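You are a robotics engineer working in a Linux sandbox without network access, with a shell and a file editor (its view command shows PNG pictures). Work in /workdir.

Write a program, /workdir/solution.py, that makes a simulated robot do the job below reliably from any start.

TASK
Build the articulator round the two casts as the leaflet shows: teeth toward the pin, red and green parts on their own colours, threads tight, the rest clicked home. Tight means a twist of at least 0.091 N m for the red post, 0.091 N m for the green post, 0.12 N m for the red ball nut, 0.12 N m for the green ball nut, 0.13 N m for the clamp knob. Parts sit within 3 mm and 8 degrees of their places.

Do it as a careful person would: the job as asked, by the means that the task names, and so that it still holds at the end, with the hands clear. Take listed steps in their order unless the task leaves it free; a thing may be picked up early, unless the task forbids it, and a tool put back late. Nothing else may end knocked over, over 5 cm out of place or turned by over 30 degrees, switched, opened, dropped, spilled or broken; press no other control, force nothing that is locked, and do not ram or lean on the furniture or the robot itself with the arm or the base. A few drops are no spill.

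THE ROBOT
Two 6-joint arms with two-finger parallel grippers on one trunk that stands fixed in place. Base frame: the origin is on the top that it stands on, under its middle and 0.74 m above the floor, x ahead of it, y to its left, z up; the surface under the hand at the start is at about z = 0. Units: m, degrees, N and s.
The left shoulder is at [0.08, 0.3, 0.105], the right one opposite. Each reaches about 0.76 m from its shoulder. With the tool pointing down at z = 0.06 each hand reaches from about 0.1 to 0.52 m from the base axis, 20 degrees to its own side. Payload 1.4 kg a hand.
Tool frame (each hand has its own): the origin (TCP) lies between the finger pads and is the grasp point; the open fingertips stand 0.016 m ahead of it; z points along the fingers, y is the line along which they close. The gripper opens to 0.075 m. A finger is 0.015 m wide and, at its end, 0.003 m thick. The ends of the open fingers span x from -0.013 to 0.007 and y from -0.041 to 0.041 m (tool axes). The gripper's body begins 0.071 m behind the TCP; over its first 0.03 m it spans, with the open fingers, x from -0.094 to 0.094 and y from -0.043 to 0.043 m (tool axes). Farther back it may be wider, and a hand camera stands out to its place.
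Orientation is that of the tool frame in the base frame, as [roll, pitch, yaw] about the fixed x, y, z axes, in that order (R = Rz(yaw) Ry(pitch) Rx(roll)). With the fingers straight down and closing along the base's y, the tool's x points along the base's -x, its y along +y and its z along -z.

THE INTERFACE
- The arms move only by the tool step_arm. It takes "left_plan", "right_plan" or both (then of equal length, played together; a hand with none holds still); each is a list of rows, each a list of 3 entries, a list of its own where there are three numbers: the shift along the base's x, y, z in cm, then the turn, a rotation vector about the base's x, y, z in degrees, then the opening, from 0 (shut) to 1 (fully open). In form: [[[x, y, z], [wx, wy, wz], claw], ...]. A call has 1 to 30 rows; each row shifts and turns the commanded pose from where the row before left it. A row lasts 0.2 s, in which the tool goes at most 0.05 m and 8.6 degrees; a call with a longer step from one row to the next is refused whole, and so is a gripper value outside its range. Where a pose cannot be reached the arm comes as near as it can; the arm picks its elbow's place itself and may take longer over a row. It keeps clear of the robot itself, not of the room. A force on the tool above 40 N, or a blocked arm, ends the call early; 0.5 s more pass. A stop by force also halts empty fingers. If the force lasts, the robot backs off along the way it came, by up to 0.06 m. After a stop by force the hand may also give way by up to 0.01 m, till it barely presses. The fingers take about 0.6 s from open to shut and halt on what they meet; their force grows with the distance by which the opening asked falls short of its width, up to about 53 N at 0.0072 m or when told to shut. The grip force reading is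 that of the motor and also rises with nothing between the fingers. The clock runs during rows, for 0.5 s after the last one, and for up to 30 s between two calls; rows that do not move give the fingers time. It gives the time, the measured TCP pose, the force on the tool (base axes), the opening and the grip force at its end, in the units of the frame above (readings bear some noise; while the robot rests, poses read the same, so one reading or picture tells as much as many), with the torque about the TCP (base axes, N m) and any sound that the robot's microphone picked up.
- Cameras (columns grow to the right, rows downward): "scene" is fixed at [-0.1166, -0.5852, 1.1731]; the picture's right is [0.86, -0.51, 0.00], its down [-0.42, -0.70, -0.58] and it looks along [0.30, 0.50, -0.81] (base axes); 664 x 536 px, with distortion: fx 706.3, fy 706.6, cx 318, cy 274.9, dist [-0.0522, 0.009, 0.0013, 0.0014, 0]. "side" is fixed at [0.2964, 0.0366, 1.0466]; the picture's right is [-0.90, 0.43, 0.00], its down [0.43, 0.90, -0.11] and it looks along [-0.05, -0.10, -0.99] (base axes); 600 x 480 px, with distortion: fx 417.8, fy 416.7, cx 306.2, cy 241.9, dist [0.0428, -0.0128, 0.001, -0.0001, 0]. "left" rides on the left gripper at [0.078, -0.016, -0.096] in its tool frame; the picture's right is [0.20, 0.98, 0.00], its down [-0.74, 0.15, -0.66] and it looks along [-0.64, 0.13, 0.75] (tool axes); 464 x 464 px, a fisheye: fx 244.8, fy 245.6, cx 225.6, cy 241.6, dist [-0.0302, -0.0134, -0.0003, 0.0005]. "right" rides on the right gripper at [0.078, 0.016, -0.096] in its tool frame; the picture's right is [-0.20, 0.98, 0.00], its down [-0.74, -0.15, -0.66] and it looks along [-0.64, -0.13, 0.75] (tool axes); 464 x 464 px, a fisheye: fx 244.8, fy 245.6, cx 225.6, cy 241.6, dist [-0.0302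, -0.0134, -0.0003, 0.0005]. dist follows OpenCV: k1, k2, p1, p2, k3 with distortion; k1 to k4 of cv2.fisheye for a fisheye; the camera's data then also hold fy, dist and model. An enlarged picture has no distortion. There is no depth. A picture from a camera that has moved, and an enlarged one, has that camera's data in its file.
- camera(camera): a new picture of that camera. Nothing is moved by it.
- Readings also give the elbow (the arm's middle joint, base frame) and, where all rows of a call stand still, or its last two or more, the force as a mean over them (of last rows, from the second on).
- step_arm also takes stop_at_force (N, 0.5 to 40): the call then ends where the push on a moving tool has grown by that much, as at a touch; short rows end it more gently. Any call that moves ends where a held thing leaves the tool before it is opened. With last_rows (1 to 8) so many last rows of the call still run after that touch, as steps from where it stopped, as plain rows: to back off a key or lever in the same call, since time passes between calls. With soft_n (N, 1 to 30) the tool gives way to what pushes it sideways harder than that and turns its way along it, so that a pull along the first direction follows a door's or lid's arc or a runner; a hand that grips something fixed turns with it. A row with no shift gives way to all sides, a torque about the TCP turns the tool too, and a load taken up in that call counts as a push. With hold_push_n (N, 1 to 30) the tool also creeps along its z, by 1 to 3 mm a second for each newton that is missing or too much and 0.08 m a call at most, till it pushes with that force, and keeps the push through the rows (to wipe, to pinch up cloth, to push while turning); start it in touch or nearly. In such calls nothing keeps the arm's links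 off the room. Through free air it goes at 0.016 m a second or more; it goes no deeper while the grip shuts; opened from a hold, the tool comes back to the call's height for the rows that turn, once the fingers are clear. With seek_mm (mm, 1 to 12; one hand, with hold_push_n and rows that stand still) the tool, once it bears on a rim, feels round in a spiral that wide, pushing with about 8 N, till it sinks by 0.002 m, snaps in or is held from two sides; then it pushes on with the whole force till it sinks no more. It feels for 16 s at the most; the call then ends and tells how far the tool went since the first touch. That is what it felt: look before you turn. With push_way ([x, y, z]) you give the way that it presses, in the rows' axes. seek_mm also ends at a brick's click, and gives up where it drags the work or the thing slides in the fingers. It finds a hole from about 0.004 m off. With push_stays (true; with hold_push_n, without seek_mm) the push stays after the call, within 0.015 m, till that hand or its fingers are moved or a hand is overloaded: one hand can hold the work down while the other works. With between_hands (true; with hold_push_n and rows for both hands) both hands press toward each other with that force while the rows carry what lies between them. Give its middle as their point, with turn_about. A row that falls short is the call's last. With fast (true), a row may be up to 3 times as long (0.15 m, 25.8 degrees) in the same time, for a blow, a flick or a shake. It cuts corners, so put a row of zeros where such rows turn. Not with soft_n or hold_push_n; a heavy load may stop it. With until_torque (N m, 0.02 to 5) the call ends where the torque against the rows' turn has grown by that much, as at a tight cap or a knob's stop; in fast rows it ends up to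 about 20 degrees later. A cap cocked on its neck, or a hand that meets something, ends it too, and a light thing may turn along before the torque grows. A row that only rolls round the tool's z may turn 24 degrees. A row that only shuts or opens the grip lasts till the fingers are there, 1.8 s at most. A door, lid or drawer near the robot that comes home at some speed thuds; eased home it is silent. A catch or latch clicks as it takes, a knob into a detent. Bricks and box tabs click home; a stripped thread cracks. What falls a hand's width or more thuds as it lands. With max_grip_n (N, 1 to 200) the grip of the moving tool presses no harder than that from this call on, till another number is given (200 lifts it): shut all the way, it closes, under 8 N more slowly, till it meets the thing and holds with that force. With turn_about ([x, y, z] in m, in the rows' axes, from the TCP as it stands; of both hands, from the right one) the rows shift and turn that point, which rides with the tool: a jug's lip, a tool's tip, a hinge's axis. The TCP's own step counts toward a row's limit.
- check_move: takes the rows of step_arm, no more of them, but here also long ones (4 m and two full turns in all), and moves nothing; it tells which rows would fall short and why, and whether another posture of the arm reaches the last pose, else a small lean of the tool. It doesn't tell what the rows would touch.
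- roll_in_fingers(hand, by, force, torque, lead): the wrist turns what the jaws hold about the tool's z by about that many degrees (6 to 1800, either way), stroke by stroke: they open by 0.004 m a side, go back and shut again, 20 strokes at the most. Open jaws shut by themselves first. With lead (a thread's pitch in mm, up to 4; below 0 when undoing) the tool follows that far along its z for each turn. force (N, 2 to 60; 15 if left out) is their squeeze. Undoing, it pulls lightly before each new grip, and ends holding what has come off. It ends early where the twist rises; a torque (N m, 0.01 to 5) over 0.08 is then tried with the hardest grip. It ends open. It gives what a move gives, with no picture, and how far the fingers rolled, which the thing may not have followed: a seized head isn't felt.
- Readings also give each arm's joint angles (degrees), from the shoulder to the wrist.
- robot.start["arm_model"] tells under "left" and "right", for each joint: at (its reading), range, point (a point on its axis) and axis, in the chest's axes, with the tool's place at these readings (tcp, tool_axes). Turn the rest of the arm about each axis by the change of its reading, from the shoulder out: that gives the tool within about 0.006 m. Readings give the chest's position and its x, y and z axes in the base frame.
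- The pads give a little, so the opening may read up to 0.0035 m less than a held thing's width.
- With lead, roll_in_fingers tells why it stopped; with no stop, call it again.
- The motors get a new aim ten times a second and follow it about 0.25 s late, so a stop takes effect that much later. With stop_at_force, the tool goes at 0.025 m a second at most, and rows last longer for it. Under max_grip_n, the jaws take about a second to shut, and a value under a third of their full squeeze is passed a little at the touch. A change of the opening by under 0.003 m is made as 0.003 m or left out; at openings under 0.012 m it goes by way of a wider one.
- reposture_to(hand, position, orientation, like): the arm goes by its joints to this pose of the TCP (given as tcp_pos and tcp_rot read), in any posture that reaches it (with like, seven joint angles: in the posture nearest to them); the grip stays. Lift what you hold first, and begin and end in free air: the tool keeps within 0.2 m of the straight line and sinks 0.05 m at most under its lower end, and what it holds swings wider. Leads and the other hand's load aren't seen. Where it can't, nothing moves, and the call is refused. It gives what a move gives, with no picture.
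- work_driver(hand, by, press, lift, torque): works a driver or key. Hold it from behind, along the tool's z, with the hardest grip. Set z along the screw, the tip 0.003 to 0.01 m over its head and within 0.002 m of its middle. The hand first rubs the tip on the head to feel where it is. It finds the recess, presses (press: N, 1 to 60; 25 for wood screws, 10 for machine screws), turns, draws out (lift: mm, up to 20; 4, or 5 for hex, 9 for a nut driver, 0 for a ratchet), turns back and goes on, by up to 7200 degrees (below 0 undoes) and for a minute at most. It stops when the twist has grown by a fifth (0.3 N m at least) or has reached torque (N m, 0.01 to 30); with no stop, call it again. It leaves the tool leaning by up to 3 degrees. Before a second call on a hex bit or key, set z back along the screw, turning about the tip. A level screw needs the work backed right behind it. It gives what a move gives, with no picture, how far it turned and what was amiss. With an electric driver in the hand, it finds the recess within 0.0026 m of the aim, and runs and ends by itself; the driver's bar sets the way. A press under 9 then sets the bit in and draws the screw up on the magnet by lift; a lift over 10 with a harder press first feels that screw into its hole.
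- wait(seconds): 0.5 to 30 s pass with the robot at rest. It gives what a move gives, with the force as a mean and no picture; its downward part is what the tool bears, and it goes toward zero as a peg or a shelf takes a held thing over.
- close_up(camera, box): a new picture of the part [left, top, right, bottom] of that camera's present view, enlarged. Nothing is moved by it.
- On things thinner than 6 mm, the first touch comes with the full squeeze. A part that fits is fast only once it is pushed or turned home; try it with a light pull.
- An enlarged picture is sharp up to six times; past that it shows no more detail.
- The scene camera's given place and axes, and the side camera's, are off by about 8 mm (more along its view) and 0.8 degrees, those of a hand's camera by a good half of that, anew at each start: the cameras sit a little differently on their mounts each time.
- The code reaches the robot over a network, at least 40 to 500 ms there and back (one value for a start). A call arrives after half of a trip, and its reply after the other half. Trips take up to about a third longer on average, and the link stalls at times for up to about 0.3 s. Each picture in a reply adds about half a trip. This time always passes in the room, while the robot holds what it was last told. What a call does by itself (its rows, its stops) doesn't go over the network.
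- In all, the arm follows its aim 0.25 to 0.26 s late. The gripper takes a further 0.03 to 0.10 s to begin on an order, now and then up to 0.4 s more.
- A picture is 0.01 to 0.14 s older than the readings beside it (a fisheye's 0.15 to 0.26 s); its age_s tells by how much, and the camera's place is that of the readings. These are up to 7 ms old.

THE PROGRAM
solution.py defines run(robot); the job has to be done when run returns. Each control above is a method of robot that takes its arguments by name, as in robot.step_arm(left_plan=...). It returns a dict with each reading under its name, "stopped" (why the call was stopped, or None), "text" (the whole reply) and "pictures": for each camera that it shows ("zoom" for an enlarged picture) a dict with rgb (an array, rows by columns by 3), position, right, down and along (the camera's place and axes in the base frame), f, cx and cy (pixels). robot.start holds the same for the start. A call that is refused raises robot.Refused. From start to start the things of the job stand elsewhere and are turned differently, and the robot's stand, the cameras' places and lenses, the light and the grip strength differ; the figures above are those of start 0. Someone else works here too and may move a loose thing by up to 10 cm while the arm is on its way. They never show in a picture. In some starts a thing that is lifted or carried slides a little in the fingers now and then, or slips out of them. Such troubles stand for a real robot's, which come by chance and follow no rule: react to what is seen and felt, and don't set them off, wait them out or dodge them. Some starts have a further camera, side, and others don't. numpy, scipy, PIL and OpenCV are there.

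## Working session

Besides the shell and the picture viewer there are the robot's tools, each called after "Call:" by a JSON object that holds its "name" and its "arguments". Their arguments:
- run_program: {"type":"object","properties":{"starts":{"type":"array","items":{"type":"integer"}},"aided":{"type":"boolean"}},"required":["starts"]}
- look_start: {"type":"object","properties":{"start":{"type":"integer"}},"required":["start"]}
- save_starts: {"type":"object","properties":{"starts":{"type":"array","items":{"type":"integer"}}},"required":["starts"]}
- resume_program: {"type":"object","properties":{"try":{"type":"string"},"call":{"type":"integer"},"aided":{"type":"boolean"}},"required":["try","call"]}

Start 0 reads:
clock: 0.0
left_tcp_pos: [0.3975, 0.294, 0.1037]
left_tcp_rot: [-179.2, -0.6, -179.5]
left_wrist_force: [-0.6, 0.0, -0.9]
left_torque: [-0.02, 0.0, 0.0]
left_gripper_width: 0.075
left_grip_force: 0.1
left_joint angles: [0.5, 25.1, 0.0, 78.8, 76.7, 89.2, 1.0]
left_elbow: [0.1918, 0.2989, 0.3438]
right_tcp_pos: [0.3962, -0.2941, 0.1243]
right_tcp_rot: [179.4, -1.2, 179.6]
right_wrist_force: [0.1, -0.7, 0.0]
right_torque: [0.04, 0.0, 0.02]
right_gripper_width: 0.075
right_grip_force: 0.0
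right_joint angles: [0.6, 25.5, 0.0, 73.6, 82.0, 89.4, 0.9]
right_elbow: [0.194, -0.299, 0.3429]
chest position: [0.0001, -0.0, 0.1051]
chest axes: [[1.0, 0.0, 0.0], [0.0, 1.0, 0.0], [0.0, 0.0, 1.0]]
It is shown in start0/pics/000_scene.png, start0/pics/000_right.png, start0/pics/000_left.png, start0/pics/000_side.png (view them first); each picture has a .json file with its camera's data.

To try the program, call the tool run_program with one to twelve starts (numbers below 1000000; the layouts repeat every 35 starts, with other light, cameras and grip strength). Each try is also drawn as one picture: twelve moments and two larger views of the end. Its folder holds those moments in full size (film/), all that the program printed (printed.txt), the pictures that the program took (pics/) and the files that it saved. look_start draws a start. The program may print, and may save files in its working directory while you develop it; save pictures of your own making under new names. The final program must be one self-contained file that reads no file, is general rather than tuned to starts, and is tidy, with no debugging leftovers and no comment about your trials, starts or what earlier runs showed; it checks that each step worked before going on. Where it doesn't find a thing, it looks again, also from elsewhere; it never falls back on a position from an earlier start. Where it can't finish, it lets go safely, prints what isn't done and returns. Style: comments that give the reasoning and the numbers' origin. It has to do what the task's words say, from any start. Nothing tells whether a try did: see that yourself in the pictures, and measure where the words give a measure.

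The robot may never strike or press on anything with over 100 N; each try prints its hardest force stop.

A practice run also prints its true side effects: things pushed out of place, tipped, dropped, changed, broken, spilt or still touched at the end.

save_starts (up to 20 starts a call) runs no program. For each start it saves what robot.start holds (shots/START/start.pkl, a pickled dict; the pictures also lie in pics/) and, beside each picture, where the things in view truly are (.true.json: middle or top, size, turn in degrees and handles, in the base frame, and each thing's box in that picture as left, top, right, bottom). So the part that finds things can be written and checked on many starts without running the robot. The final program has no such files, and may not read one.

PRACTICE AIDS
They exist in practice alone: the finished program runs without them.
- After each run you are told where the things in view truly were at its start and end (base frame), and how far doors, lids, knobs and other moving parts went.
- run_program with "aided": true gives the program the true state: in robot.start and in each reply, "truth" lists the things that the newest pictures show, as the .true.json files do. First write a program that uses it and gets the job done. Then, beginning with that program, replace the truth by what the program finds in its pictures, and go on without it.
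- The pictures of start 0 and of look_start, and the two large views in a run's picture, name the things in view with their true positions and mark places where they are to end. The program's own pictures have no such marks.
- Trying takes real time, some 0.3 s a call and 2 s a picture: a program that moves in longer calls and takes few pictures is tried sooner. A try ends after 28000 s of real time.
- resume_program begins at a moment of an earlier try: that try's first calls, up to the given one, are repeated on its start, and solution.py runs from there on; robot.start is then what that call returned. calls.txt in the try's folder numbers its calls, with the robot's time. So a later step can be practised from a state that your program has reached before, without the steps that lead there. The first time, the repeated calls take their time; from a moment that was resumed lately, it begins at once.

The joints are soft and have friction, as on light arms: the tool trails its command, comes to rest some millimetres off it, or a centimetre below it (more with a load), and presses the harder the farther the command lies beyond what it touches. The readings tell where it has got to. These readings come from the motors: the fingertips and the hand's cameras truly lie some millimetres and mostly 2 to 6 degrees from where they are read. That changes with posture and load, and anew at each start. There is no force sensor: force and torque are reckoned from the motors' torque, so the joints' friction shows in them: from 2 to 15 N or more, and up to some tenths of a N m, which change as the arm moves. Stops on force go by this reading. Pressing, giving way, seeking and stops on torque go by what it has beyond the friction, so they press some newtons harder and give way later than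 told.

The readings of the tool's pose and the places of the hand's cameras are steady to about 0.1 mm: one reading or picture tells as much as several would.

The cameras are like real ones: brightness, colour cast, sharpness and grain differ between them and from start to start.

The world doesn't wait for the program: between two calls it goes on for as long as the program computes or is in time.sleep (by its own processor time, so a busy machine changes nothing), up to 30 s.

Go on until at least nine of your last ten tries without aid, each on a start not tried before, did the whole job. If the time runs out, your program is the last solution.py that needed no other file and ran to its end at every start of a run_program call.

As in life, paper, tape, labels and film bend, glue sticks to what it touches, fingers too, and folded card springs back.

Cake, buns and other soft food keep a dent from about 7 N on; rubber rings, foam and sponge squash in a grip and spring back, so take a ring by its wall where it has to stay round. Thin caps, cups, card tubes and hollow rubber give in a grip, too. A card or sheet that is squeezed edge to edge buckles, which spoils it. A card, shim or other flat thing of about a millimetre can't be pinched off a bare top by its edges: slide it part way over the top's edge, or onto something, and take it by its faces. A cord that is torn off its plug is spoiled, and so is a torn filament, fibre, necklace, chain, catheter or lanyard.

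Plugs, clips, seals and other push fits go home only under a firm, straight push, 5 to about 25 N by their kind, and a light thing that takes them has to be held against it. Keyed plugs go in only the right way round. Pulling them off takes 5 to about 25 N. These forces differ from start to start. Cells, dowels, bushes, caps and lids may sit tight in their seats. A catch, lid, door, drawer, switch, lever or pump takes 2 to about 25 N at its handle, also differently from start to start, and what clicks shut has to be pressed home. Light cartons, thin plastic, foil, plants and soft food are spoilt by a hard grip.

```bash
cd /workdir; ls -laR . | head -50; nproc; free -g; python3 -c "import cv2, numpy, scipy; print(cv2.__version__, numpy.__version__, scipy.__version__)"; pip list 2>/dev/null
```

```text
.:
total 16
drwxr-xr-x  4 agent agent 4096 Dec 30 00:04 .
drwxr-xr-x 22 root  root  4096 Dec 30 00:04 ..
drwxr-xr-x  2 agent agent 4096 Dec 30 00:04 pics
drwxr-xr-x  3 agent agent 4096 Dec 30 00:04 start0

./pics:
total 8
drwxr-xr-x 2 agent agent 4096 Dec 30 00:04 .
drwxr-xr-x 4 agent agent 4096 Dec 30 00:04 ..

./start0:
total 12
drwxr-xr-x 3 agent agent 4096 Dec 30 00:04 .
drwxr-xr-x 4 agent agent 4096 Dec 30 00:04 ..
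drwxr-xr-x 2 agent agent 4096 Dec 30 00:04 pics

./start0/pics:
total 1612
drwxr-xr-x 2 agent agent   4096 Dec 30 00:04 .
drwxr-xr-x 3 agent agent   4096 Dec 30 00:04 ..
-rw-r--r-- 1 agent agent    275 Jan  1  1970 000_left.json
-rw-r--r-- 1 agent agent 309254 Jan  1  1970 000_left.png
-rw-r--r-- 1 agent agent    278 Jan  1  1970 000_right.json
-rw-r--r-- 1 agent agent 361600 Jan  1  1970 000_right.png
-rw-r--r-- 1 agent agent    276 Jan  1  1970 000_scene.json
-rw-r--r-- 1 agent agent 512278 Jan  1  1970 000_scene.png
-rw-r--r-- 1 agent agent    273 Jan  1  1970 000_side.json
-rw-r--r-- 1 agent agent 432589 Jan  1  1970 000_side.png
2
               total        used        free      shared  buff/cache   available
Mem:               3           0           3           0           0           3
Swap:              0           0           0
4.12.0 2.3.5 1.16.1
```

View /workdir/start0/pics/000_scene.png

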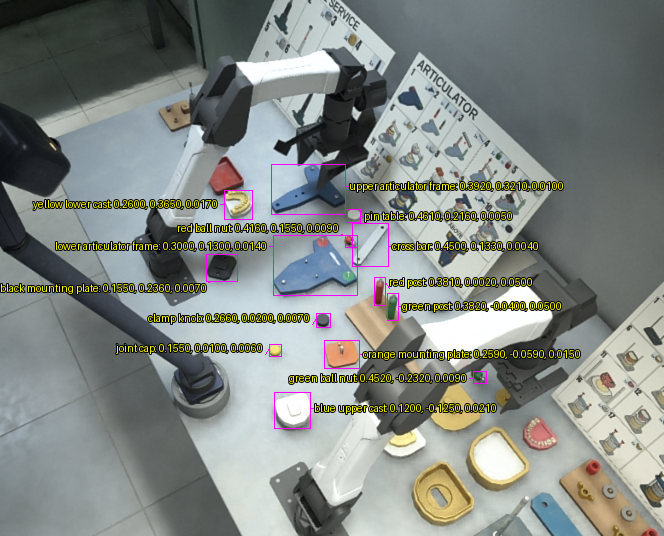

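View /workdir/start0/pics/000_side.png

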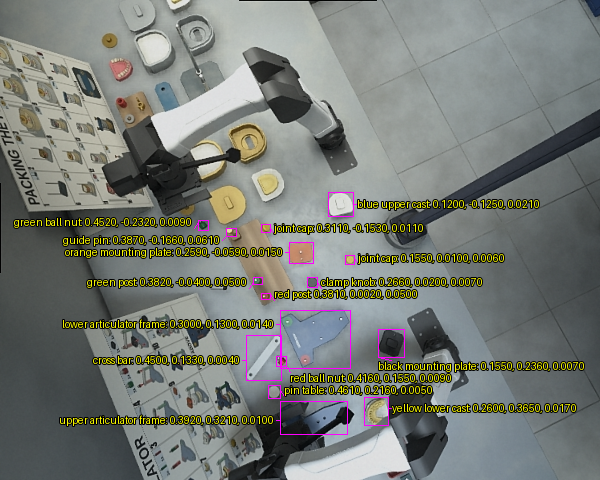

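View /workdir/start0/pics/000_left.png

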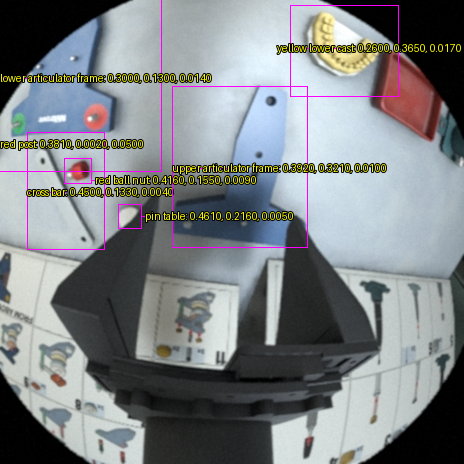

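View /workdir/start0/pics/000_right.png

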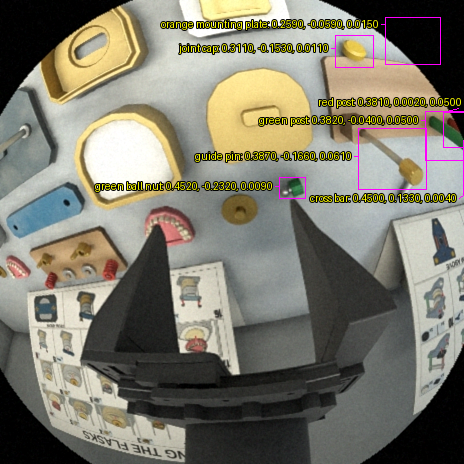

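Call:
{"name": "save_starts", "arguments": {"starts": [0,1,2,3,4,5,6,7,8,9,10,11,12,13,14,15,16,17,18,19]}}

```text
shots/0: start.pkl, pics/000_scene.true.json, pics/000_right.true.json, pics/000_left.true.json, pics/000_side.true.json
shots/1: start.pkl, pics/000_scene.true.json, pics/000_right.true.json, pics/000_left.true.json, pics/000_side.true.json
shots/2: start.pkl, pics/000_scene.true.json, pics/000_right.true.json, pics/000_left.true.json, pics/000_side.true.json
shots/3: start.pkl, pics/000_scene.true.json, pics/000_right.true.json, pics/000_left.true.json, pics/000_side.true.json
shots/4: start.pkl, pics/000_scene.true.json, pics/000_right.true.json, pics/000_left.true.json, pics/000_side.true.json
shots/5: start.pkl, pics/000_scene.true.json, pics/000_right.true.json, pics/000_left.true.json, pics/000_side.true.json
shots/6: start.pkl, pics/000_scene.true.json, pics/000_right.true.json, pics/000_left.true.json, pics/000_side.true.json
shots/7: start.pkl, pics/000_scene.true.json, pics/000_right.true.json, pics/000_left.true.json, pics/000_side.true.json
shots/8: start.pkl, pics/000_scene.true.json, pics/000_right.true.json, pics/000_left.true.json, pics/000_side.true.json
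shots/9: start.pkl, pics/000_scene.true.json, pics/000_right.true.json, pics/000_left.true.json, pics/000_side.true.json
shots/10: start.pkl, pics/000_scene.true.json, pics/000_right.true.json, pics/000_left.true.json, pics/000_side.true.json
shots/11: start.pkl, pics/000_scene.true.json, pics/000_right.true.json, pics/000_left.true.json, pics/000_side.true.json
shots/12: start.pkl, pics/000_scene.true.json, pics/000_right.true.json, pics/000_left.true.json, pics/000_side.true.json
shots/13: start.pkl, pics/000_scene.true.json, pics/000_right.true.json, pics/000_left.true.json, pics/000_side.true.json
shots/14: start.pkl, pics/000_scene.true.json, pics/000_right.true.json, pics/000_left.true.json, pics/000_side.true.json
shots/15: start.pkl, pics/000_scene.true.json, pics/000_right.true.json, pics/000_left.true.json, pics/000_side.true.json
shots/16: start.pkl, pics/000_scene.true.json, pics/000_right.true.json, pics/000_left.true.json, pics/000_side.true.json
shots/17: start.pkl, pics/000_scene.true.json, pics/000_right.true.json, pics/000_left.true.json, pics/000_side.true.json
shots/18: start.pkl, pics/000_scene.true.json, pics/000_right.true.json, pics/000_left.true.json, pics/000_side.true.json
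shots/19: start.pkl, pics/000_scene.true.json, pics/000_right.true.json, pics/000_left.true.json, pics/000_side.true.json
```

```bash
cd /workdir; cat start0/pics/*.json; ls shots shots/0 shots/0/pics; which gcc g++ cc clang; python3 --version; python3 -c "
import pkgutil
print(sorted(m.name for m in pkgutil.iter_modules() if 'site-packages' in str(m.module_finder) or 'dist-packages' in str(m.module_finder)))"; df -h /workdir /tmp
```

```text
{"position": [0.321, 0.2799, 0.2011], "right": [-0.2131, 0.977, -0.0108], "down": [0.7439, 0.1694, 0.6465], "along": [0.6334, 0.1297, -0.7628], "f": 244.8, "cx": 225.6, "cy": 241.6, "fy": 245.6, "dist": [-0.0302, -0.0134, -0.0003, 0.0005], "model": "fisheye", "age_s": 0.239}{"position": [0.3197, -0.2782, 0.2224], "right": [0.2074, 0.9783, 0.0068], "down": [0.7511, -0.1636, 0.6396], "along": [0.6268, -0.1276, -0.7687], "f": 244.8, "cx": 225.6, "cy": 241.6, "fy": 245.6, "dist": [-0.0302, -0.0134, -0.0003, 0.0005], "model": "fisheye", "age_s": 0.183}{"position": [-0.1166, -0.5852, 1.1731], "right": [0.8591, -0.5118, 0.0], "down": [-0.4154, -0.6973, -0.5842], "along": [0.299, 0.5018, -0.8116], "f": 706.3, "cx": 318.0, "cy": 274.9, "fy": 706.6, "dist": [-0.0522, 0.009, 0.0013, 0.0014, 0], "model": "radial", "age_s": 0.053}{"position": [0.2964, 0.0366, 1.0466], "right": [-0.9015, 0.4328, 0.0], "down": [0.43, 0.8956, -0.1142], "along": [-0.0494, -0.103, -0.9935], "f": 417.8, "cx": 306.2, "cy": 241.9, "fy": 416.7, "dist": [0.0428, -0.0128, 0.001, -0.0001, 0], "model": "radial", "age_s": 0.078}shots:
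0
1
10
11
12
13
14
15
16
17
18
19
2
3
4
5
6
7
8
9

shots/0:
pics
start.pkl

shots/0/pics:
000_left.json
000_left.png
000_left.true.json
000_right.json
000_right.png
000_right.true.json
000_scene.json
000_scene.png
000_scene.true.json
000_side.json
000_side.png
000_side.true.json
Python 3.13.15
['OpenGL', 'PIL', 'absl', 'etils', 'fsspec', 'glfw', 'importlib_resources', 'mujoco', 'numpy', 'scipy', 'typing_extensions', 'zipp']
Filesystem      Size  Used Avail Use% Mounted on
/dev/vda        252G  1.4G   80G   2% /
/dev/vda        252G  1.4G   80G   2% /which: no gcc in (/usr/local/sbin:/usr/local/bin:/usr/sbin:/usr/bin:/sbin:/bin)
which: no g++ in (/usr/local/sbin:/usr/local/bin:/usr/sbin:/usr/bin:/sbin:/bin)
which: no cc in (/usr/local/sbin:/usr/local/bin:/usr/sbin:/usr/bin:/sbin:/bin)
which: no clang in (/usr/local/sbin:/usr/local/bin:/usr/sbin:/usr/bin:/sbin:/bin)
```

Call:
{"name": "save_starts", "arguments": {"starts": [20,21,22,23,24,25,26,27,28,29,30,31,32,33,34]}}

```text
shots/20: start.pkl, pics/000_scene.true.json, pics/000_right.true.json, pics/000_left.true.json, pics/000_side.true.json
shots/21: start.pkl, pics/000_scene.true.json, pics/000_right.true.json, pics/000_left.true.json, pics/000_side.true.json
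shots/22: start.pkl, pics/000_scene.true.json, pics/000_right.true.json, pics/000_left.true.json, pics/000_side.true.json
shots/23: start.pkl, pics/000_scene.true.json, pics/000_right.true.json, pics/000_left.true.json, pics/000_side.true.json
shots/24: start.pkl, pics/000_scene.true.json, pics/000_right.true.json, pics/000_left.true.json, pics/000_side.true.json
shots/25: start.pkl, pics/000_scene.true.json, pics/000_right.true.json, pics/000_left.true.json, pics/000_side.true.json
shots/26: start.pkl, pics/000_scene.true.json, pics/000_right.true.json, pics/000_left.true.json, pics/000_side.true.json
shots/27: start.pkl, pics/000_scene.true.json, pics/000_right.true.json, pics/000_left.true.json, pics/000_side.true.json
shots/28: start.pkl, pics/000_scene.true.json, pics/000_right.true.json, pics/000_left.true.json, pics/000_side.true.json
shots/29: start.pkl, pics/000_scene.true.json, pics/000_right.true.json, pics/000_left.true.json, pics/000_side.true.json
shots/30: start.pkl, pics/000_scene.true.json, pics/000_right.true.json, pics/000_left.true.json, pics/000_side.true.json
shots/31: start.pkl, pics/000_scene.true.json, pics/000_right.true.json, pics/000_left.true.json, pics/000_side.true.json
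shots/32: start.pkl, pics/000_scene.true.json, pics/000_right.true.json, pics/000_left.true.json, pics/000_side.true.json
shots/33: start.pkl, pics/000_scene.true.json, pics/000_right.true.json, pics/000_left.true.json, pics/000_side.true.json
shots/34: start.pkl, pics/000_scene.true.json, pics/000_right.true.json, pics/000_left.true.json, pics/000_side.true.json
```

```bash
cd /workdir; cat shots/0/pics/000_side.true.json; echo; python3 -c "
import pickle
d=pickle.load(open('shots/0/start.pkl','rb'))
for k,v in d.items():
    if k=='pictures':
        for c,p in v.items(): print(c,{a:(b if a!='rgb' else b.shape) for a,b in p.items()})
    else: print(k,repr(v))
"
```

```text
{"time_s": 0.0, "things": [{"name": "lower articulator frame", "centre": [0.3, 0.13, 0.014], "size": [0.128, 0.15, 0.027], "yaw": -90.0, "tilt": 0, "foot_top_z": [0.0, 0.027], "box": [280, 310, 350, 368]}, {"name": "black mounting plate", "centre": [0.155, 0.236, 0.007], "size": [0.058, 0.05, 0.013], "yaw": 43.0, "tilt": 0, "foot_top_z": [0.0, 0.013], "box": [378, 329, 404, 357]}, {"name": "yellow lower cast", "centre": [0.26, 0.365, 0.017], "size": [0.059, 0.054, 0.033], "yaw": 82.0, "tilt": 0, "foot_top_z": [0.0, 0.033], "box": [364, 397, 388, 425]}, {"name": "blue upper cast", "centre": [0.12, -0.125, 0.021], "size": [0.059, 0.054, 0.042], "yaw": -12.0, "tilt": 0, "foot_top_z": [0.0, 0.042], "box": [328, 192, 353, 216]}, {"name": "orange mounting plate", "centre": [0.259, -0.059, 0.015], "size": [0.058, 0.05, 0.03], "yaw": 162.0, "tilt": 0, "foot_top_z": [0.0, 0.03], "box": [289, 242, 313, 263]}, {"name": "cross bar", "centre": [0.45, 0.133, 0.004], "size": [0.124, 0.02, 0.008], "yaw": -153.0, "tilt": 0, "foot_top_z": [0.0, 0.008], "box": [246, 335, 281, 380]}, {"name": "upper articulator frame",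 "centre": [0.392, 0.321, 0.01], "size": [0.128, 0.145, 0.02], "yaw": -89.0, "tilt": 0, "foot_top_z": [0.0, 0.02], "box": [280, 401, 347, 434]}, {"name": "guide pin", "centre": [0.387, -0.166, 0.061], "size": [0.014, 0.014, 0.103], "yaw": -88.0, "tilt": 0, "foot_top_z": [0.01, 0.113], "box": [226, 228, 236, 236]}, {"name": "pin table", "centre": [0.461, 0.216, 0.005], "size": [0.028, 0.028, 0.01], "yaw": 112.0, "tilt": 0, "foot_top_z": [0.0, 0.01], "box": [268, 385, 280, 398]}, {"name": "red post", "centre": [0.381, 0.002, 0.05], "size": [0.016, 0.016, 0.079], "yaw": -88.0, "tilt": 0, "foot_top_z": [0.01, 0.089], "box": [261, 293, 270, 299]}, {"name": "green post", "centre": [0.382, -0.04, 0.05], "size": [0.016, 0.016, 0.079], "yaw": -88.0, "tilt": 0, "foot_top_z": [0.01, 0.089], "box": [253, 277, 262, 284]}, {"name": "red ball nut", "centre": [0.416, 0.155, 0.009], "size": [0.018, 0.018, 0.024], "yaw": -72.0, "tilt": 90, "foot_top_z": [0.0, 0.018], "box": [276, 356, 286, 366]}, {"name": "green ball nut", "centre": [0.452, -0.232, 0.009], "size": [0.018, 0.018, 0.024], "yaw": -77.0, "tilt": 90, "foot_top_z": [0.0, 0.018], "box": [198, 220, 208, 230]}, {"name": "clamp knob", "centre": [0.266, 0.02, 0.007], "size": [0.026, 0.026, 0.014], "yaw": 85.0, "tilt": 0, "foot_top_z": [0.0, 0.015], "box": [307, 277, 317, 287]}, {"name": "joint cap", "centre": [0.311, -0.153, 0.011], "size": [0.022, 0.022, 0.011], "yaw": -154.0, "tilt": 42, "foot_top_z": [-0.003, 0.024], "box": [261, 224, 270, 232]}, {"name": "joint cap", "centre": [0.155, 0.01, 0.006], "size": [0.022, 0.022, 0.011], "yaw": 154.0, "tilt": 0, "foot_top_z": [0.0, 0.011], "box": [345, 255, 354, 264]}]}
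stopped None
text 'clock: 0.0\nleft_tcp_pos: [0.3975, 0.294, 0.1037]\nleft_tcp_rot: [-179.2, -0.6, -179.5]\nleft_wrist_force: [-0.6, 0.0, -0.9]\nleft_torque: [-0.02, 0.0, 0.0]\nleft_gripper_width: 0.075\nleft_grip_force: 0.1\nleft_joint angles: [0.5, 25.1, 0.0, 78.8, 76.7, 89.2, 1.0]\nleft_elbow: [0.1918, 0.2989, 0.3438]\nright_tcp_pos: [0.3962, -0.2941, 0.1243]\nright_tcp_rot: [179.4, -1.2, 179.6]\nright_wrist_force: [0.1, -0.7, 0.0]\nright_torque: [0.04, 0.0, 0.02]\nright_gripper_width: 0.075\nright_grip_force: 0.0\nright_joint angles: [0.6, 25.5, 0.0, 73.6, 82.0, 89.4, 0.9]\nright_elbow: [0.194, -0.299, 0.3429]\nchest position: [0.0001, -0.0, 0.1051]\nchest axes: [[1.0, 0.0, 0.0], [0.0, 1.0, 0.0], [0.0, 0.0, 1.0]]'
clock 0.0
left_tcp_pos [0.3975, 0.294, 0.1037]
left_tcp_rot [-179.2, -0.6, -179.5]
left_wrist_force [-0.6, 0.0, -0.9]
left_torque [-0.02, 0.0, 0.0]
left_gripper_width 0.075
left_grip_force 0.1
left_joint angles [0.5, 25.1, 0.0, 78.8, 76.7, 89.2, 1.0]
left_elbow [0.1918, 0.2989, 0.3438]
right_tcp_pos [0.3962, -0.2941, 0.1243]
right_tcp_rot [179.4, -1.2, 179.6]
right_wrist_force [0.1, -0.7, 0.0]
right_torque [0.04, 0.0, 0.02]
right_gripper_width 0.075
right_grip_force 0.0
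right_joint angles [0.6, 25.5, 0.0, 73.6, 82.0, 89.4, 0.9]
right_elbow [0.194, -0.299, 0.3429]
chest position [0.0001, -0.0, 0.1051]
chest axes [[1.0, 0.0, 0.0], [0.0, 1.0, 0.0], [0.0, 0.0, 1.0]]
scene {'position': array([-0.1166, -0.5852,  1.1731]), 'right': array([ 0.8591, -0.5118,  0.    ]), 'down': array([-0.4154, -0.6973, -0.5842]), 'along': array([ 0.299 ,  0.5018, -0.8116]), 'f': 706.3, 'cx': 318.0, 'cy': 274.9, 'fy': 706.6, 'dist': array([-0.0522,  0.009 ,  0.0013,  0.0014,  0.    ]), 'model': 'radial', 'age_s': 0.053, 'rgb': (536, 664, 3)}
right {'position': array([ 0.3197, -0.2782,  0.2224]), 'right': array([0.2074, 0.9783, 0.0068]), 'down': array([ 0.7511, -0.1636,  0.6396]), 'along': array([ 0.6268, -0.1276, -0.7687]), 'f': 244.8, 'cx': 225.6, 'cy': 241.6, 'fy': 245.6, 'dist': array([-0.0302, -0.0134, -0.0003,  0.0005]), 'model': 'fisheye', 'age_s': 0.183, 'rgb': (464, 464, 3)}
left {'position': array([0.321 , 0.2799, 0.2011]), 'right': array([-0.2131,  0.977 , -0.0108]), 'down': array([0.7439, 0.1694, 0.6465]), 'along': array([ 0.6334,  0.1297, -0.7628]), 'f': 244.8, 'cx': 225.6, 'cy': 241.6, 'fy': 245.6, 'dist': array([-0.0302, -0.0134, -0.0003,  0.0005]), 'model': 'fisheye', 'age_s': 0.239, 'rgb': (464, 464, 3)}
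side {'position': array([0.2964, 0.0366, 1.0466]), 'right': array([-0.9015,  0.4328,  0.    ]), 'down': array([ 0.43  ,  0.8956, -0.1142]), 'along': array([-0.0494, -0.103 , -0.9935]), 'f': 417.8, 'cx': 306.2, 'cy': 241.9, 'fy': 416.7, 'dist': array([ 0.0428, -0.0128,  0.001 , -0.0001,  0.    ]), 'model': 'radial', 'age_s': 0.078, 'rgb': (480, 600, 3)}
arm_model {'left': {'at': [0.52, 25.11, 0.0, 78.81, 76.7, 89.21, 1.01], 'range': [[-148.0, 173.0], [-88.0, 118.0], [0.0, 0.0], [2.0, 175.0], [-88.0, 88.0], [2.0, 178.0], [-118.0, 118.0]], 'point': [[0.06, 0.3, -0.0409], [0.08, 0.2998, 0.0], [0.08, 0.2998, 0.0], [0.192, 0.2988, 0.2391], [0.4442, 0.2965, 0.2384], [0.4829, 0.2962, 0.164], [0.4431, 0.2961, 0.1291]], 'axis': [[0.0, 0.0, -1.0], [0.009, 1.0, 0.0], [0.0, 0.0, 0.0], [0.009, 1.0, 0.0], [0.009, 1.0, 0.0], [0.9999, -0.009, -0.0108], [0.0109, 0.0138, 0.9998]], 'slides': [False, False, False, False, False, False, False], 'tcp': [0.3976, 0.2939, -0.0014], 'tool_axes': [[-0.9999, -0.0087, 0.011], [-0.0088, 0.9999, -0.0137], [-0.0109, -0.0138, -0.9998]]}, 'right': {'at': [0.58, 25.55, 0.0, 73.59, 82.05, 89.36, 0.93], 'range': [[-148.0, 173.0], [-88.0, 118.0], [0.0, 0.0], [2.0, 175.0], [-88.0, 88.0], [2.0, 178.0], [-118.0, 118.0]], 'point': [[0.06, -0.3, -0.0409], [0.08, -0.2998, 0.0], [0.08, -0.2998, 0.0], [0.1938, -0.2986, 0.2382], [0.4453, -0.2961, 0.2586], [0.4832, -0.2957, 0.1838], [0.443, -0.2957, 0.1493]], 'axis': [[0.0, 0.0, 1.0], [-0.0101, 1.0, 0.0], [0.0, 0.0, 0.0], [-0.0101, 1.0, 0.0], [-0.0101, 1.0, 0.0], [-0.9997, -0.0101, 0.0206], [-0.0207, 0.0109, -0.9997]], 'slides': [False, False, False, False, False, False, False], 'tcp': [0.3963, -0.294, 0.0192], 'tool_axes': [[-0.9998, 0.0062, 0.0208], [0.0064, 0.9999, 0.0108], [-0.0207, 0.0109, -0.9997]]}}
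```

```bash
cd /workdir; cat > solution.py <<'EOF'
import numpy as np
def run(robot):
    print([m for m in dir(robot) if not m.startswith('_')])
    for box in ([360,50,560,290],[380,50,490,160],[440,100,560,220],[360,120,470,230],[420,170,540,290]):
        r=robot.close_up(camera='scene',box=box)
        p=r['pictures']['zoom']; print(r['text'], p['rgb'].shape, {k:v for k,v in p.items() if k!='rgb'})
    for box in ([260,210,400,320],[260,150,370,240],[200,170,270,290],[260,300,400,440],[330,260,420,340]):
        r=robot.close_up(camera='scene',box=box)
        p=r['pictures']['zoom']; print(r['text'], p['rgb'].shape, {k:v for k,v in p.items() if k!='rgb'})
    for box in ([80,280,260,480],[240,300,360,420],[190,180,370,310]):
        r=robot.close_up(camera='side',box=box)
        p=r['pictures']['zoom']; print(r['text'], p['rgb'].shape, {k:v for k,v in p.items() if k!='rgb'})
    for box in ([140,270,260,390],[0,0,160,160],[160,70,320,250]):
        r=robot.close_up(camera='left',box=box)
        p=r['pictures']['zoom']; print(r['text'], p['rgb'].shape, {k:v for k,v in p.items() if k!='rgb'})
EOF
```

```text
(no output)
```

Call:
{"name": "run_program", "arguments": {"starts": [0], "aided": true}}

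```text
start 0: the program ran to its end; ended at 7 s after 16 calls; force stops 0; side effects: none; picture: runs/003_start0/film.png
truly, at the start (base frame, m): lower articulator frame middle [0.3, 0.13, 0.014], turned -90.0 degrees; black mounting plate middle [0.155, 0.236, 0.007], turned 43.0 degrees; yellow lower cast middle [0.26, 0.365, 0.017], turned 82.0 degrees; blue upper cast middle [0.12, -0.125, 0.021], turned -12.0 degrees; orange mounting plate middle [0.259, -0.059, 0.015], turned 162.0 degrees; cross bar middle [0.45, 0.133, 0.004], turned -153.0 degrees; upper articulator frame middle [0.392, 0.321, 0.01], turned -89.0 degrees; guide pin middle [0.387, -0.166, 0.061], turned -88.0 degrees; pin table middle [0.461, 0.216, 0.005], turned 112.0 degrees; red post middle [0.381, 0.002, 0.05], turned -88.0 degrees; green post middle [0.382, -0.04, 0.05], turned -88.0 degrees; red ball nut middle [0.416, 0.155, 0.009], turned -72.0 degrees; green ball nut middle [0.452, -0.232, 0.009], turned -77.0 degrees; clamp knob middle [0.266, 0.02, 0.007], turned 85.0 degrees; joint cap middle [0.311, -0.153, 0.011], turned -154.0 degrees; joint cap middle [0.155, 0.01, 0.006], turned 154.0 degrees
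truly, at the end (base frame, m): lower articulator frame middle [0.3, 0.13, 0.014], turned -90.0 degrees; black mounting plate middle [0.155, 0.236, 0.007], turned 43.0 degrees; yellow lower cast middle [0.26, 0.365, 0.017], turned 82.0 degrees; blue upper cast middle [0.12, -0.125, 0.021], turned -12.0 degrees; orange mounting plate middle [0.259, -0.059, 0.015], turned 162.0 degrees; cross bar middle [0.45, 0.133, 0.004], turned -153.0 degrees; upper articulator frame middle [0.392, 0.321, 0.01], turned -89.0 degrees; guide pin middle [0.387, -0.166, 0.061], turned -88.0 degrees; pin table middle [0.461, 0.216, 0.005], turned 112.0 degrees; red post middle [0.381, 0.002, 0.05], turned -88.0 degrees; green post middle [0.382, -0.04, 0.05], turned -88.0 degrees; red ball nut middle [0.416, 0.155, 0.009], turned -72.0 degrees; green ball nut middle [0.452, -0.232, 0.009], turned -77.0 degrees; clamp knob middle [0.266, 0.02, 0.007], turned 85.0 degrees; joint cap middle [0.311, -0.153, 0.011], turned -154.0 degrees; joint cap middle [0.155, 0.01, 0.006], turned 154.0 degrees
  ]), 'down': array([-0.4154, -0.6973, -0.5842]), 'along': array([ 0.299 ,  0.5018, -0.8116]), 'f': 3148.5, 'cx': 702.8, 'cy': 469.0, 'age_s': 0.085}
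3.82 times; it has an f, cx and cy of its own (536, 664, 3) {'position': array([-0.1166, -0.5852,  1.1731]), 'right': array([ 0.8591, -0.5118,  0.    ]), 'down': array([-0.4154, -0.6973, -0.5842]), 'along': array([ 0.299 ,  0.5018, -0.8116]), 'f': 2698.7, 'cx': 286.1, 'cy': -96.0, 'age_s': 0.097}
6.70 times; it has an f, cx and cy of its own (536, 664, 3) {'position': array([-0.1166, -0.5852,  1.1731]), 'right': array([ 0.8591, -0.5118,  0.    ]), 'down': array([-0.4154, -0.6973, -0.5842]), 'along': array([ 0.299 ,  0.5018, -0.8116]), 'f': 4732.8, 'cx': -50.2, 'cy': 99.8, 'age_s': 0.09}
2.42 times; it has an f, cx and cy of its own (479, 600, 3) {'position': array([0.2964, 0.0366, 1.0466]), 'right': array([-0.9015,  0.4328,  0.    ]), 'down': array([ 0.43  ,  0.8956, -0.1142]), 'along': array([-0.0494, -0.103 , -0.9935]), 'f': 1011.8, 'cx': 625.8, 'cy': -91.2, 'age_s': 0.05}
4.02 times; it has an f, cx and cy of its own (479, 600, 3) {'position': array([0.2964, 0.0366, 1.0466]), 'right': array([-0.9015,  0.4328,  0.    ]), 'down': array([ 0.43  ,  0.8956, -0.1142]), 'along': array([-0.0494, -0.103 , -0.9935]), 'f': 1681.1, 'cx': 324.8, 'cy': -233.8, 'age_s': 0.09}
3.34 times; it has an f, cx and cy of its own (479, 600, 3) {'position': array([0.2964, 0.0366, 1.0466]), 'right': array([-0.9015,  0.4328,  0.    ]), 'down': array([ 0.43  ,  0.8956, -0.1142]), 'along': array([-0.0494, -0.103 , -0.9935]), 'f': 1395.6, 'cx': 386.9, 'cy': 229.0, 'age_s': 0.052}
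3.01 times; it has an f, cx and cy of its own (464, 464, 3) {'position': array([0.321 , 0.2797, 0.201 ]), 'right': array([-0.2127,  0.9771, -0.0112]), 'down': array([0.7439, 0.1693, 0.6465]), 'along': array([ 0.6335,  0.1292, -0.7629]), 'f': 737.1, 'cx': 330.2, 'cy': -86.2, 'age_s': 0.23}
1.02 times; it has an f, cx and cy of its own (464, 464, 3) {'position': array([0.321 , 0.2797, 0.201 ]), 'right': array([-0.2127,  0.9771, -0.0112]), 'down': array([0.7439, 0.1693, 0.6465]), 'along': array([ 0.6335,  0.1292, -0.7629]), 'f': 249.9, 'cx': 535.6, 'cy': 535.6, 'age_s': 0.243}
1.95 times; it has an f, cx and cy of its own (464, 464, 3) {'position': array([0.321 , 0.2797, 0.201 ]), 'right': array([-0.2127,  0.9771, -0.0112]), 'down': array([0.7439, 0.1693, 0.6465]), 'along': array([ 0.6335,  0.1292, -0.7629]), 'f': 476.4, 'cx': 190.5, 'cy': 446.4, 'age_s': 0.229}
```

```bash
cd /workdir; ls runs runs/003_start0 runs/003_start0/*/; cat runs/003_start0/printed.txt | head -3; cat runs/003_start0/calls.txt
```

```text
runs:
003_start0

runs/003_start0:
calls.txt
film
film.png
pics
printed.txt
solution.py

runs/003_start0/film/:
00_0s.png
01_0s.png
02_0s.png
03_5s.png
04_5s.png
05_5s.png
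06_5s.png
07_5s.png
08_5s.png
09_7s.png
10_7s.png
11_7s.png

runs/003_start0/pics/:
000_left.json
000_left.png
000_right.json
000_right.png
000_scene.json
000_scene.png
000_side.json
000_side.png
001_zoom.json
001_zoom.png
002_zoom.json
002_zoom.png
003_zoom.json
003_zoom.png
004_zoom.json
004_zoom.png
005_zoom.json
005_zoom.png
006_zoom.json
006_zoom.png
007_zoom.json
007_zoom.png
008_zoom.json
008_zoom.png
009_zoom.json
009_zoom.png
010_zoom.json
010_zoom.png
011_zoom.json
011_zoom.png
012_zoom.json
012_zoom.png
014_zoom.json
014_zoom.png
015_zoom.json
015_zoom.png
016_zoom.json
016_zoom.png
017_zoom.json
017_zoom.png
['Refused', 'start']
2.21 times; it has an f, cx and cy of its own (536, 664, 3) {'position': array([-0.1166, -0.5852,  1.1731]), 'right': array([ 0.8591, -0.5118,  0.    ]), 'down': array([-0.4154, -0.6973, -0.5842]), 'along': array([ 0.299 ,  0.5018, -0.8116]), 'f': 1561.4, 'cx': 15.2, 'cy': 502.8, 'age_s': 0.11}
4.80 times; it has an f, cx and cy of its own (536, 664, 3) {'position': array([-0.1166, -0.5852,  1.1731]), 'right': array([ 0.8591, -0.5118,  0.    ]), 'down': array([-0.4154, -0.6973, -0.5842]), 'along': array([ 0.299 ,  0.5018, -0.8116]), 'f': 3389.9, 'cx': -233.0, 'cy': 1088.6, 'age_s': 0.112}
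1 0.2 s close_up
2 0.7 s close_up
3 1.1 s close_up
4 1.5 s close_up
5 2.0 s close_up
6 2.4 s close_up
7 2.9 s close_up
8 3.4 s close_up
9 3.9 s close_up
10 4.3 s close_up
11 4.8 s close_up
12 5.2 s close_up
13 5.7 s close_up
14 6.1 s close_up
15 6.6 s close_up
16 7.0 s close_up
```

View /workdir/runs/003_start0/film.png

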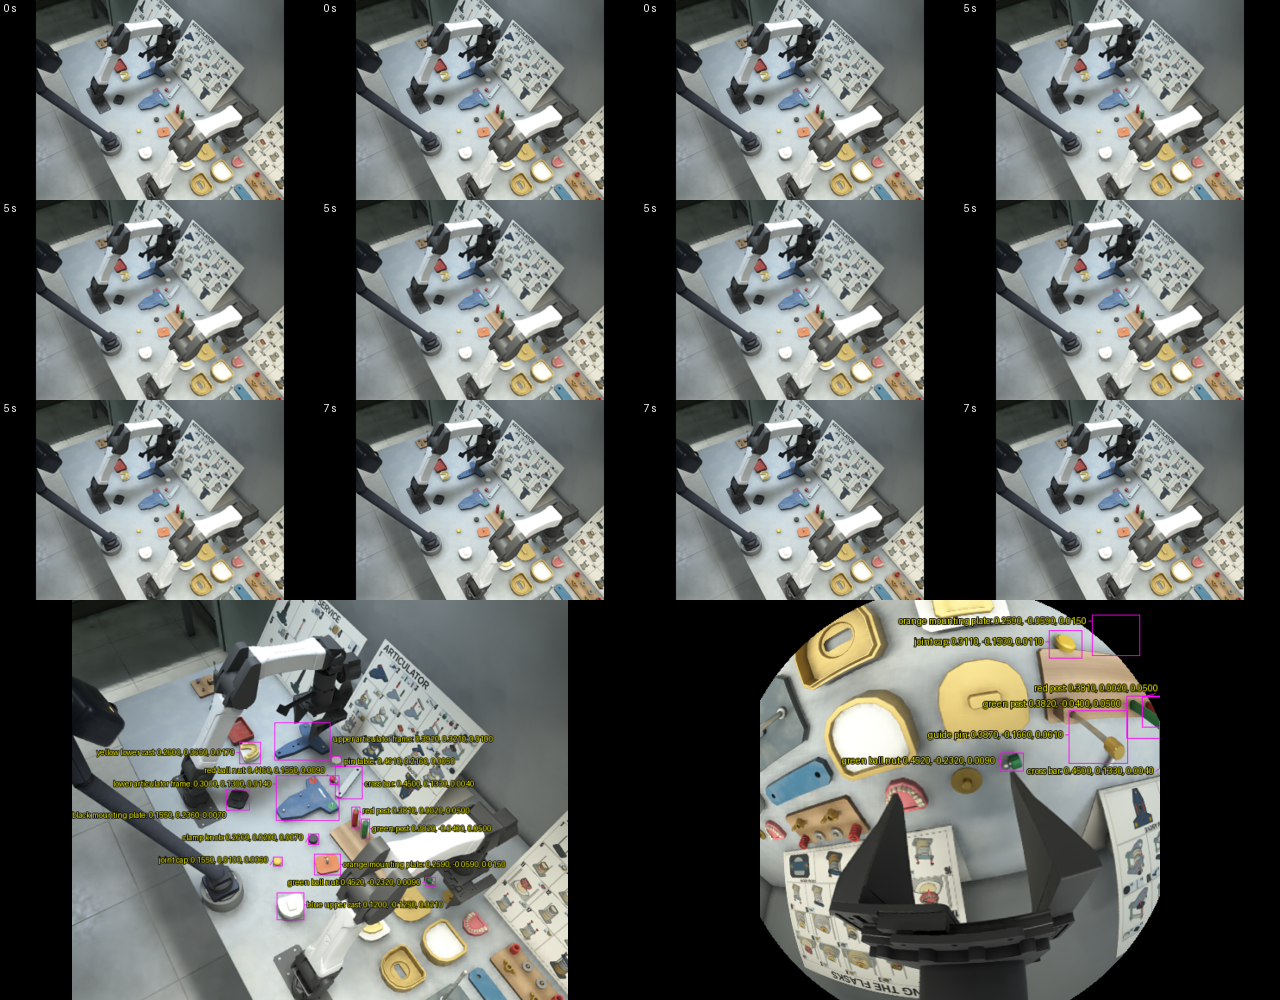

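View /workdir/runs/003_start0/pics/001_zoom.png

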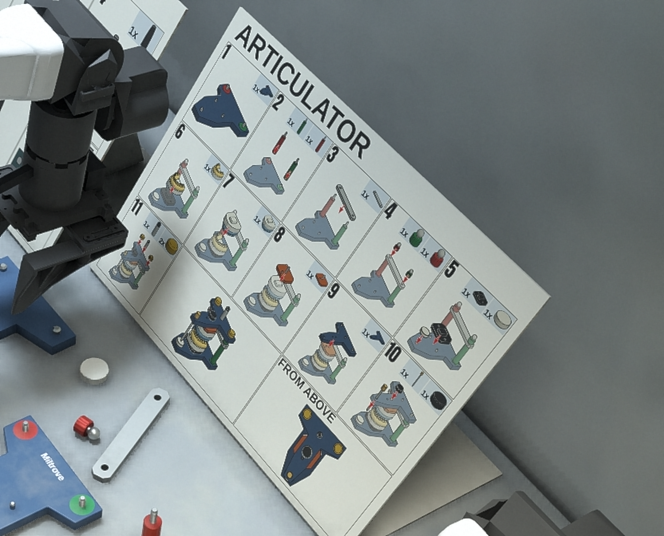

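View /workdir/runs/003_start0/pics/006_zoom.png

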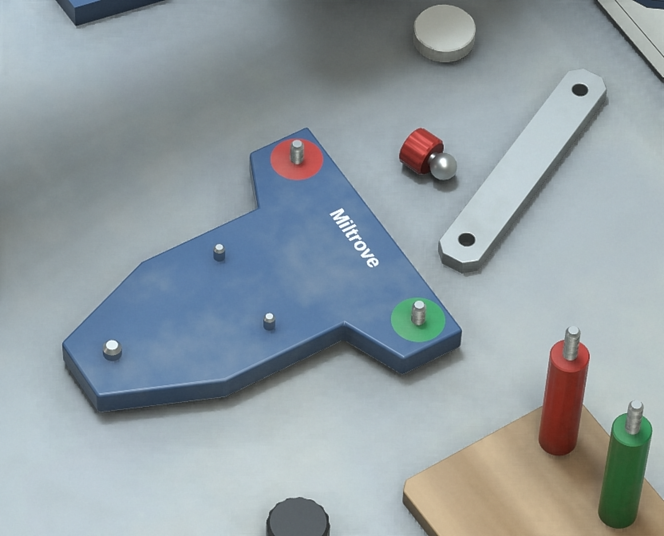

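```bash
cd /workdir; cat > solution.py <<'EOF'
import numpy as np
def run(robot):
    for y in range(50,290,55):
        for x in range(355,560,70):
            r=robot.close_up(camera='scene',box=[x,y,x+100,y+80])
    for cx,cy in [(308,190),(238,204),(222,268),(292,411),(341,354),(323,320),(275,350),(352,225),(386,300),(480,377)]:
        r=robot.close_up(camera='scene',box=[cx-45,cy-36,cx+45,cy+36])
EOF
```

```text
(no output)
```

Call:
{"name": "run_program", "arguments": {"starts": [0], "aided": true}}

```text
start 0: the program ran to its end; ended at 11 s after 25 calls; force stops 0; side effects: none; picture: runs/004_start0/film.png
truly, at the start (base frame, m): lower articulator frame middle [0.3, 0.13, 0.014], turned -90.0 degrees; black mounting plate middle [0.155, 0.236, 0.007], turned 43.0 degrees; yellow lower cast middle [0.26, 0.365, 0.017], turned 82.0 degrees; blue upper cast middle [0.12, -0.125, 0.021], turned -12.0 degrees; orange mounting plate middle [0.259, -0.059, 0.015], turned 162.0 degrees; cross bar middle [0.45, 0.133, 0.004], turned -153.0 degrees; upper articulator frame middle [0.392, 0.321, 0.01], turned -89.0 degrees; guide pin middle [0.387, -0.166, 0.061], turned -88.0 degrees; pin table middle [0.461, 0.216, 0.005], turned 112.0 degrees; red post middle [0.381, 0.002, 0.05], turned -88.0 degrees; green post middle [0.382, -0.04, 0.05], turned -88.0 degrees; red ball nut middle [0.416, 0.155, 0.009], turned -72.0 degrees; green ball nut middle [0.452, -0.232, 0.009], turned -77.0 degrees; clamp knob middle [0.266, 0.02, 0.007], turned 85.0 degrees; joint cap middle [0.311, -0.153, 0.011], turned -154.0 degrees; joint cap middle [0.155, 0.01, 0.006], turned 154.0 degrees
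truly, at the end (base frame, m): lower articulator frame middle [0.3, 0.13, 0.014], turned -90.0 degrees; black mounting plate middle [0.155, 0.236, 0.007], turned 43.0 degrees; yellow lower cast middle [0.26, 0.365, 0.017], turned 82.0 degrees; blue upper cast middle [0.12, -0.125, 0.021], turned -12.0 degrees; orange mounting plate middle [0.259, -0.059, 0.015], turned 162.0 degrees; cross bar middle [0.45, 0.133, 0.004], turned -153.0 degrees; upper articulator frame middle [0.392, 0.321, 0.01], turned -89.0 degrees; guide pin middle [0.387, -0.166, 0.061], turned -88.0 degrees; pin table middle [0.461, 0.216, 0.005], turned 112.0 degrees; red post middle [0.381, 0.002, 0.05], turned -88.0 degrees; green post middle [0.382, -0.04, 0.05], turned -88.0 degrees; red ball nut middle [0.416, 0.155, 0.009], turned -72.0 degrees; green ball nut middle [0.452, -0.232, 0.009], turned -77.0 degrees; clamp knob middle [0.266, 0.02, 0.007], turned 85.0 degrees; joint cap middle [0.311, -0.153, 0.011], turned -154.0 degrees; joint cap middle [0.155, 0.01, 0.006], turned 154.0 degrees
```

```bash
cd /workdir; mkdir -p dev tmp; cat > dev/leaf.py <<'EOF'
import cv2, json, numpy as np, glob
# leaflet corners in run003 zoom 1
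j=json.load(open('runs/003_start0/pics/001_zoom.json'))
c=np.array([[240,8],[549,297],[322,565],[70,250]],float)
def norm(j,p): return (p-[j['cx'],j['cy']])/j['f']
n=norm(j,c)
W,H=2000,1500
Hm=cv2.getPerspectiveTransform(np.float32([[0,0],[W,0],[W,H],[0,H]]),np.float32(n))
acc=np.zeros((H,W,3));wt=np.zeros((H,W,1))
for f in sorted(glob.glob('runs/004_start0/pics/*_zoom.png'))[:15]:
    j=json.load(open(f[:-3]+'json')); im=cv2.imread(f)
    K=np.array([[j['f'],0,j['cx']],[0,j['f'],j['cy']],[0,0,1]])
    w=cv2.warpPerspective(im,K@Hm,(W,H),flags=cv2.INTER_CUBIC|cv2.WARP_INVERSE_MAP)
    m=cv2.warpPerspective(np.ones(im.shape[:2],np.float32),K@Hm,(W,H),flags=cv2.WARP_INVERSE_MAP)>0.999
    acc+=w*m[...,None];wt+=m[...,None]
out=(acc/np.maximum(wt,1)).astype(np.uint8)
cv2.imwrite('tmp/leaf.png',out)
cv2.imwrite('tmp/leaf1.png',out[100:1000,:1200]);cv2.imwrite('tmp/leaf2.png',out[100:1000,1100:]);cv2.imwrite('tmp/leaf3.png',out[950:,:1600])
fs=sorted(glob.glob('runs/004_start0/pics/*_zoom.png'))[15:]
ims=[cv2.imread(f)[68:468,132:532] for f in fs]
cv2.imwrite('tmp/parts.png',np.vstack([np.hstack(ims[i*3:i*3+3]) for i in range(3)]))
EOF
python3 dev/leaf.py
```

```text
(no output)
```

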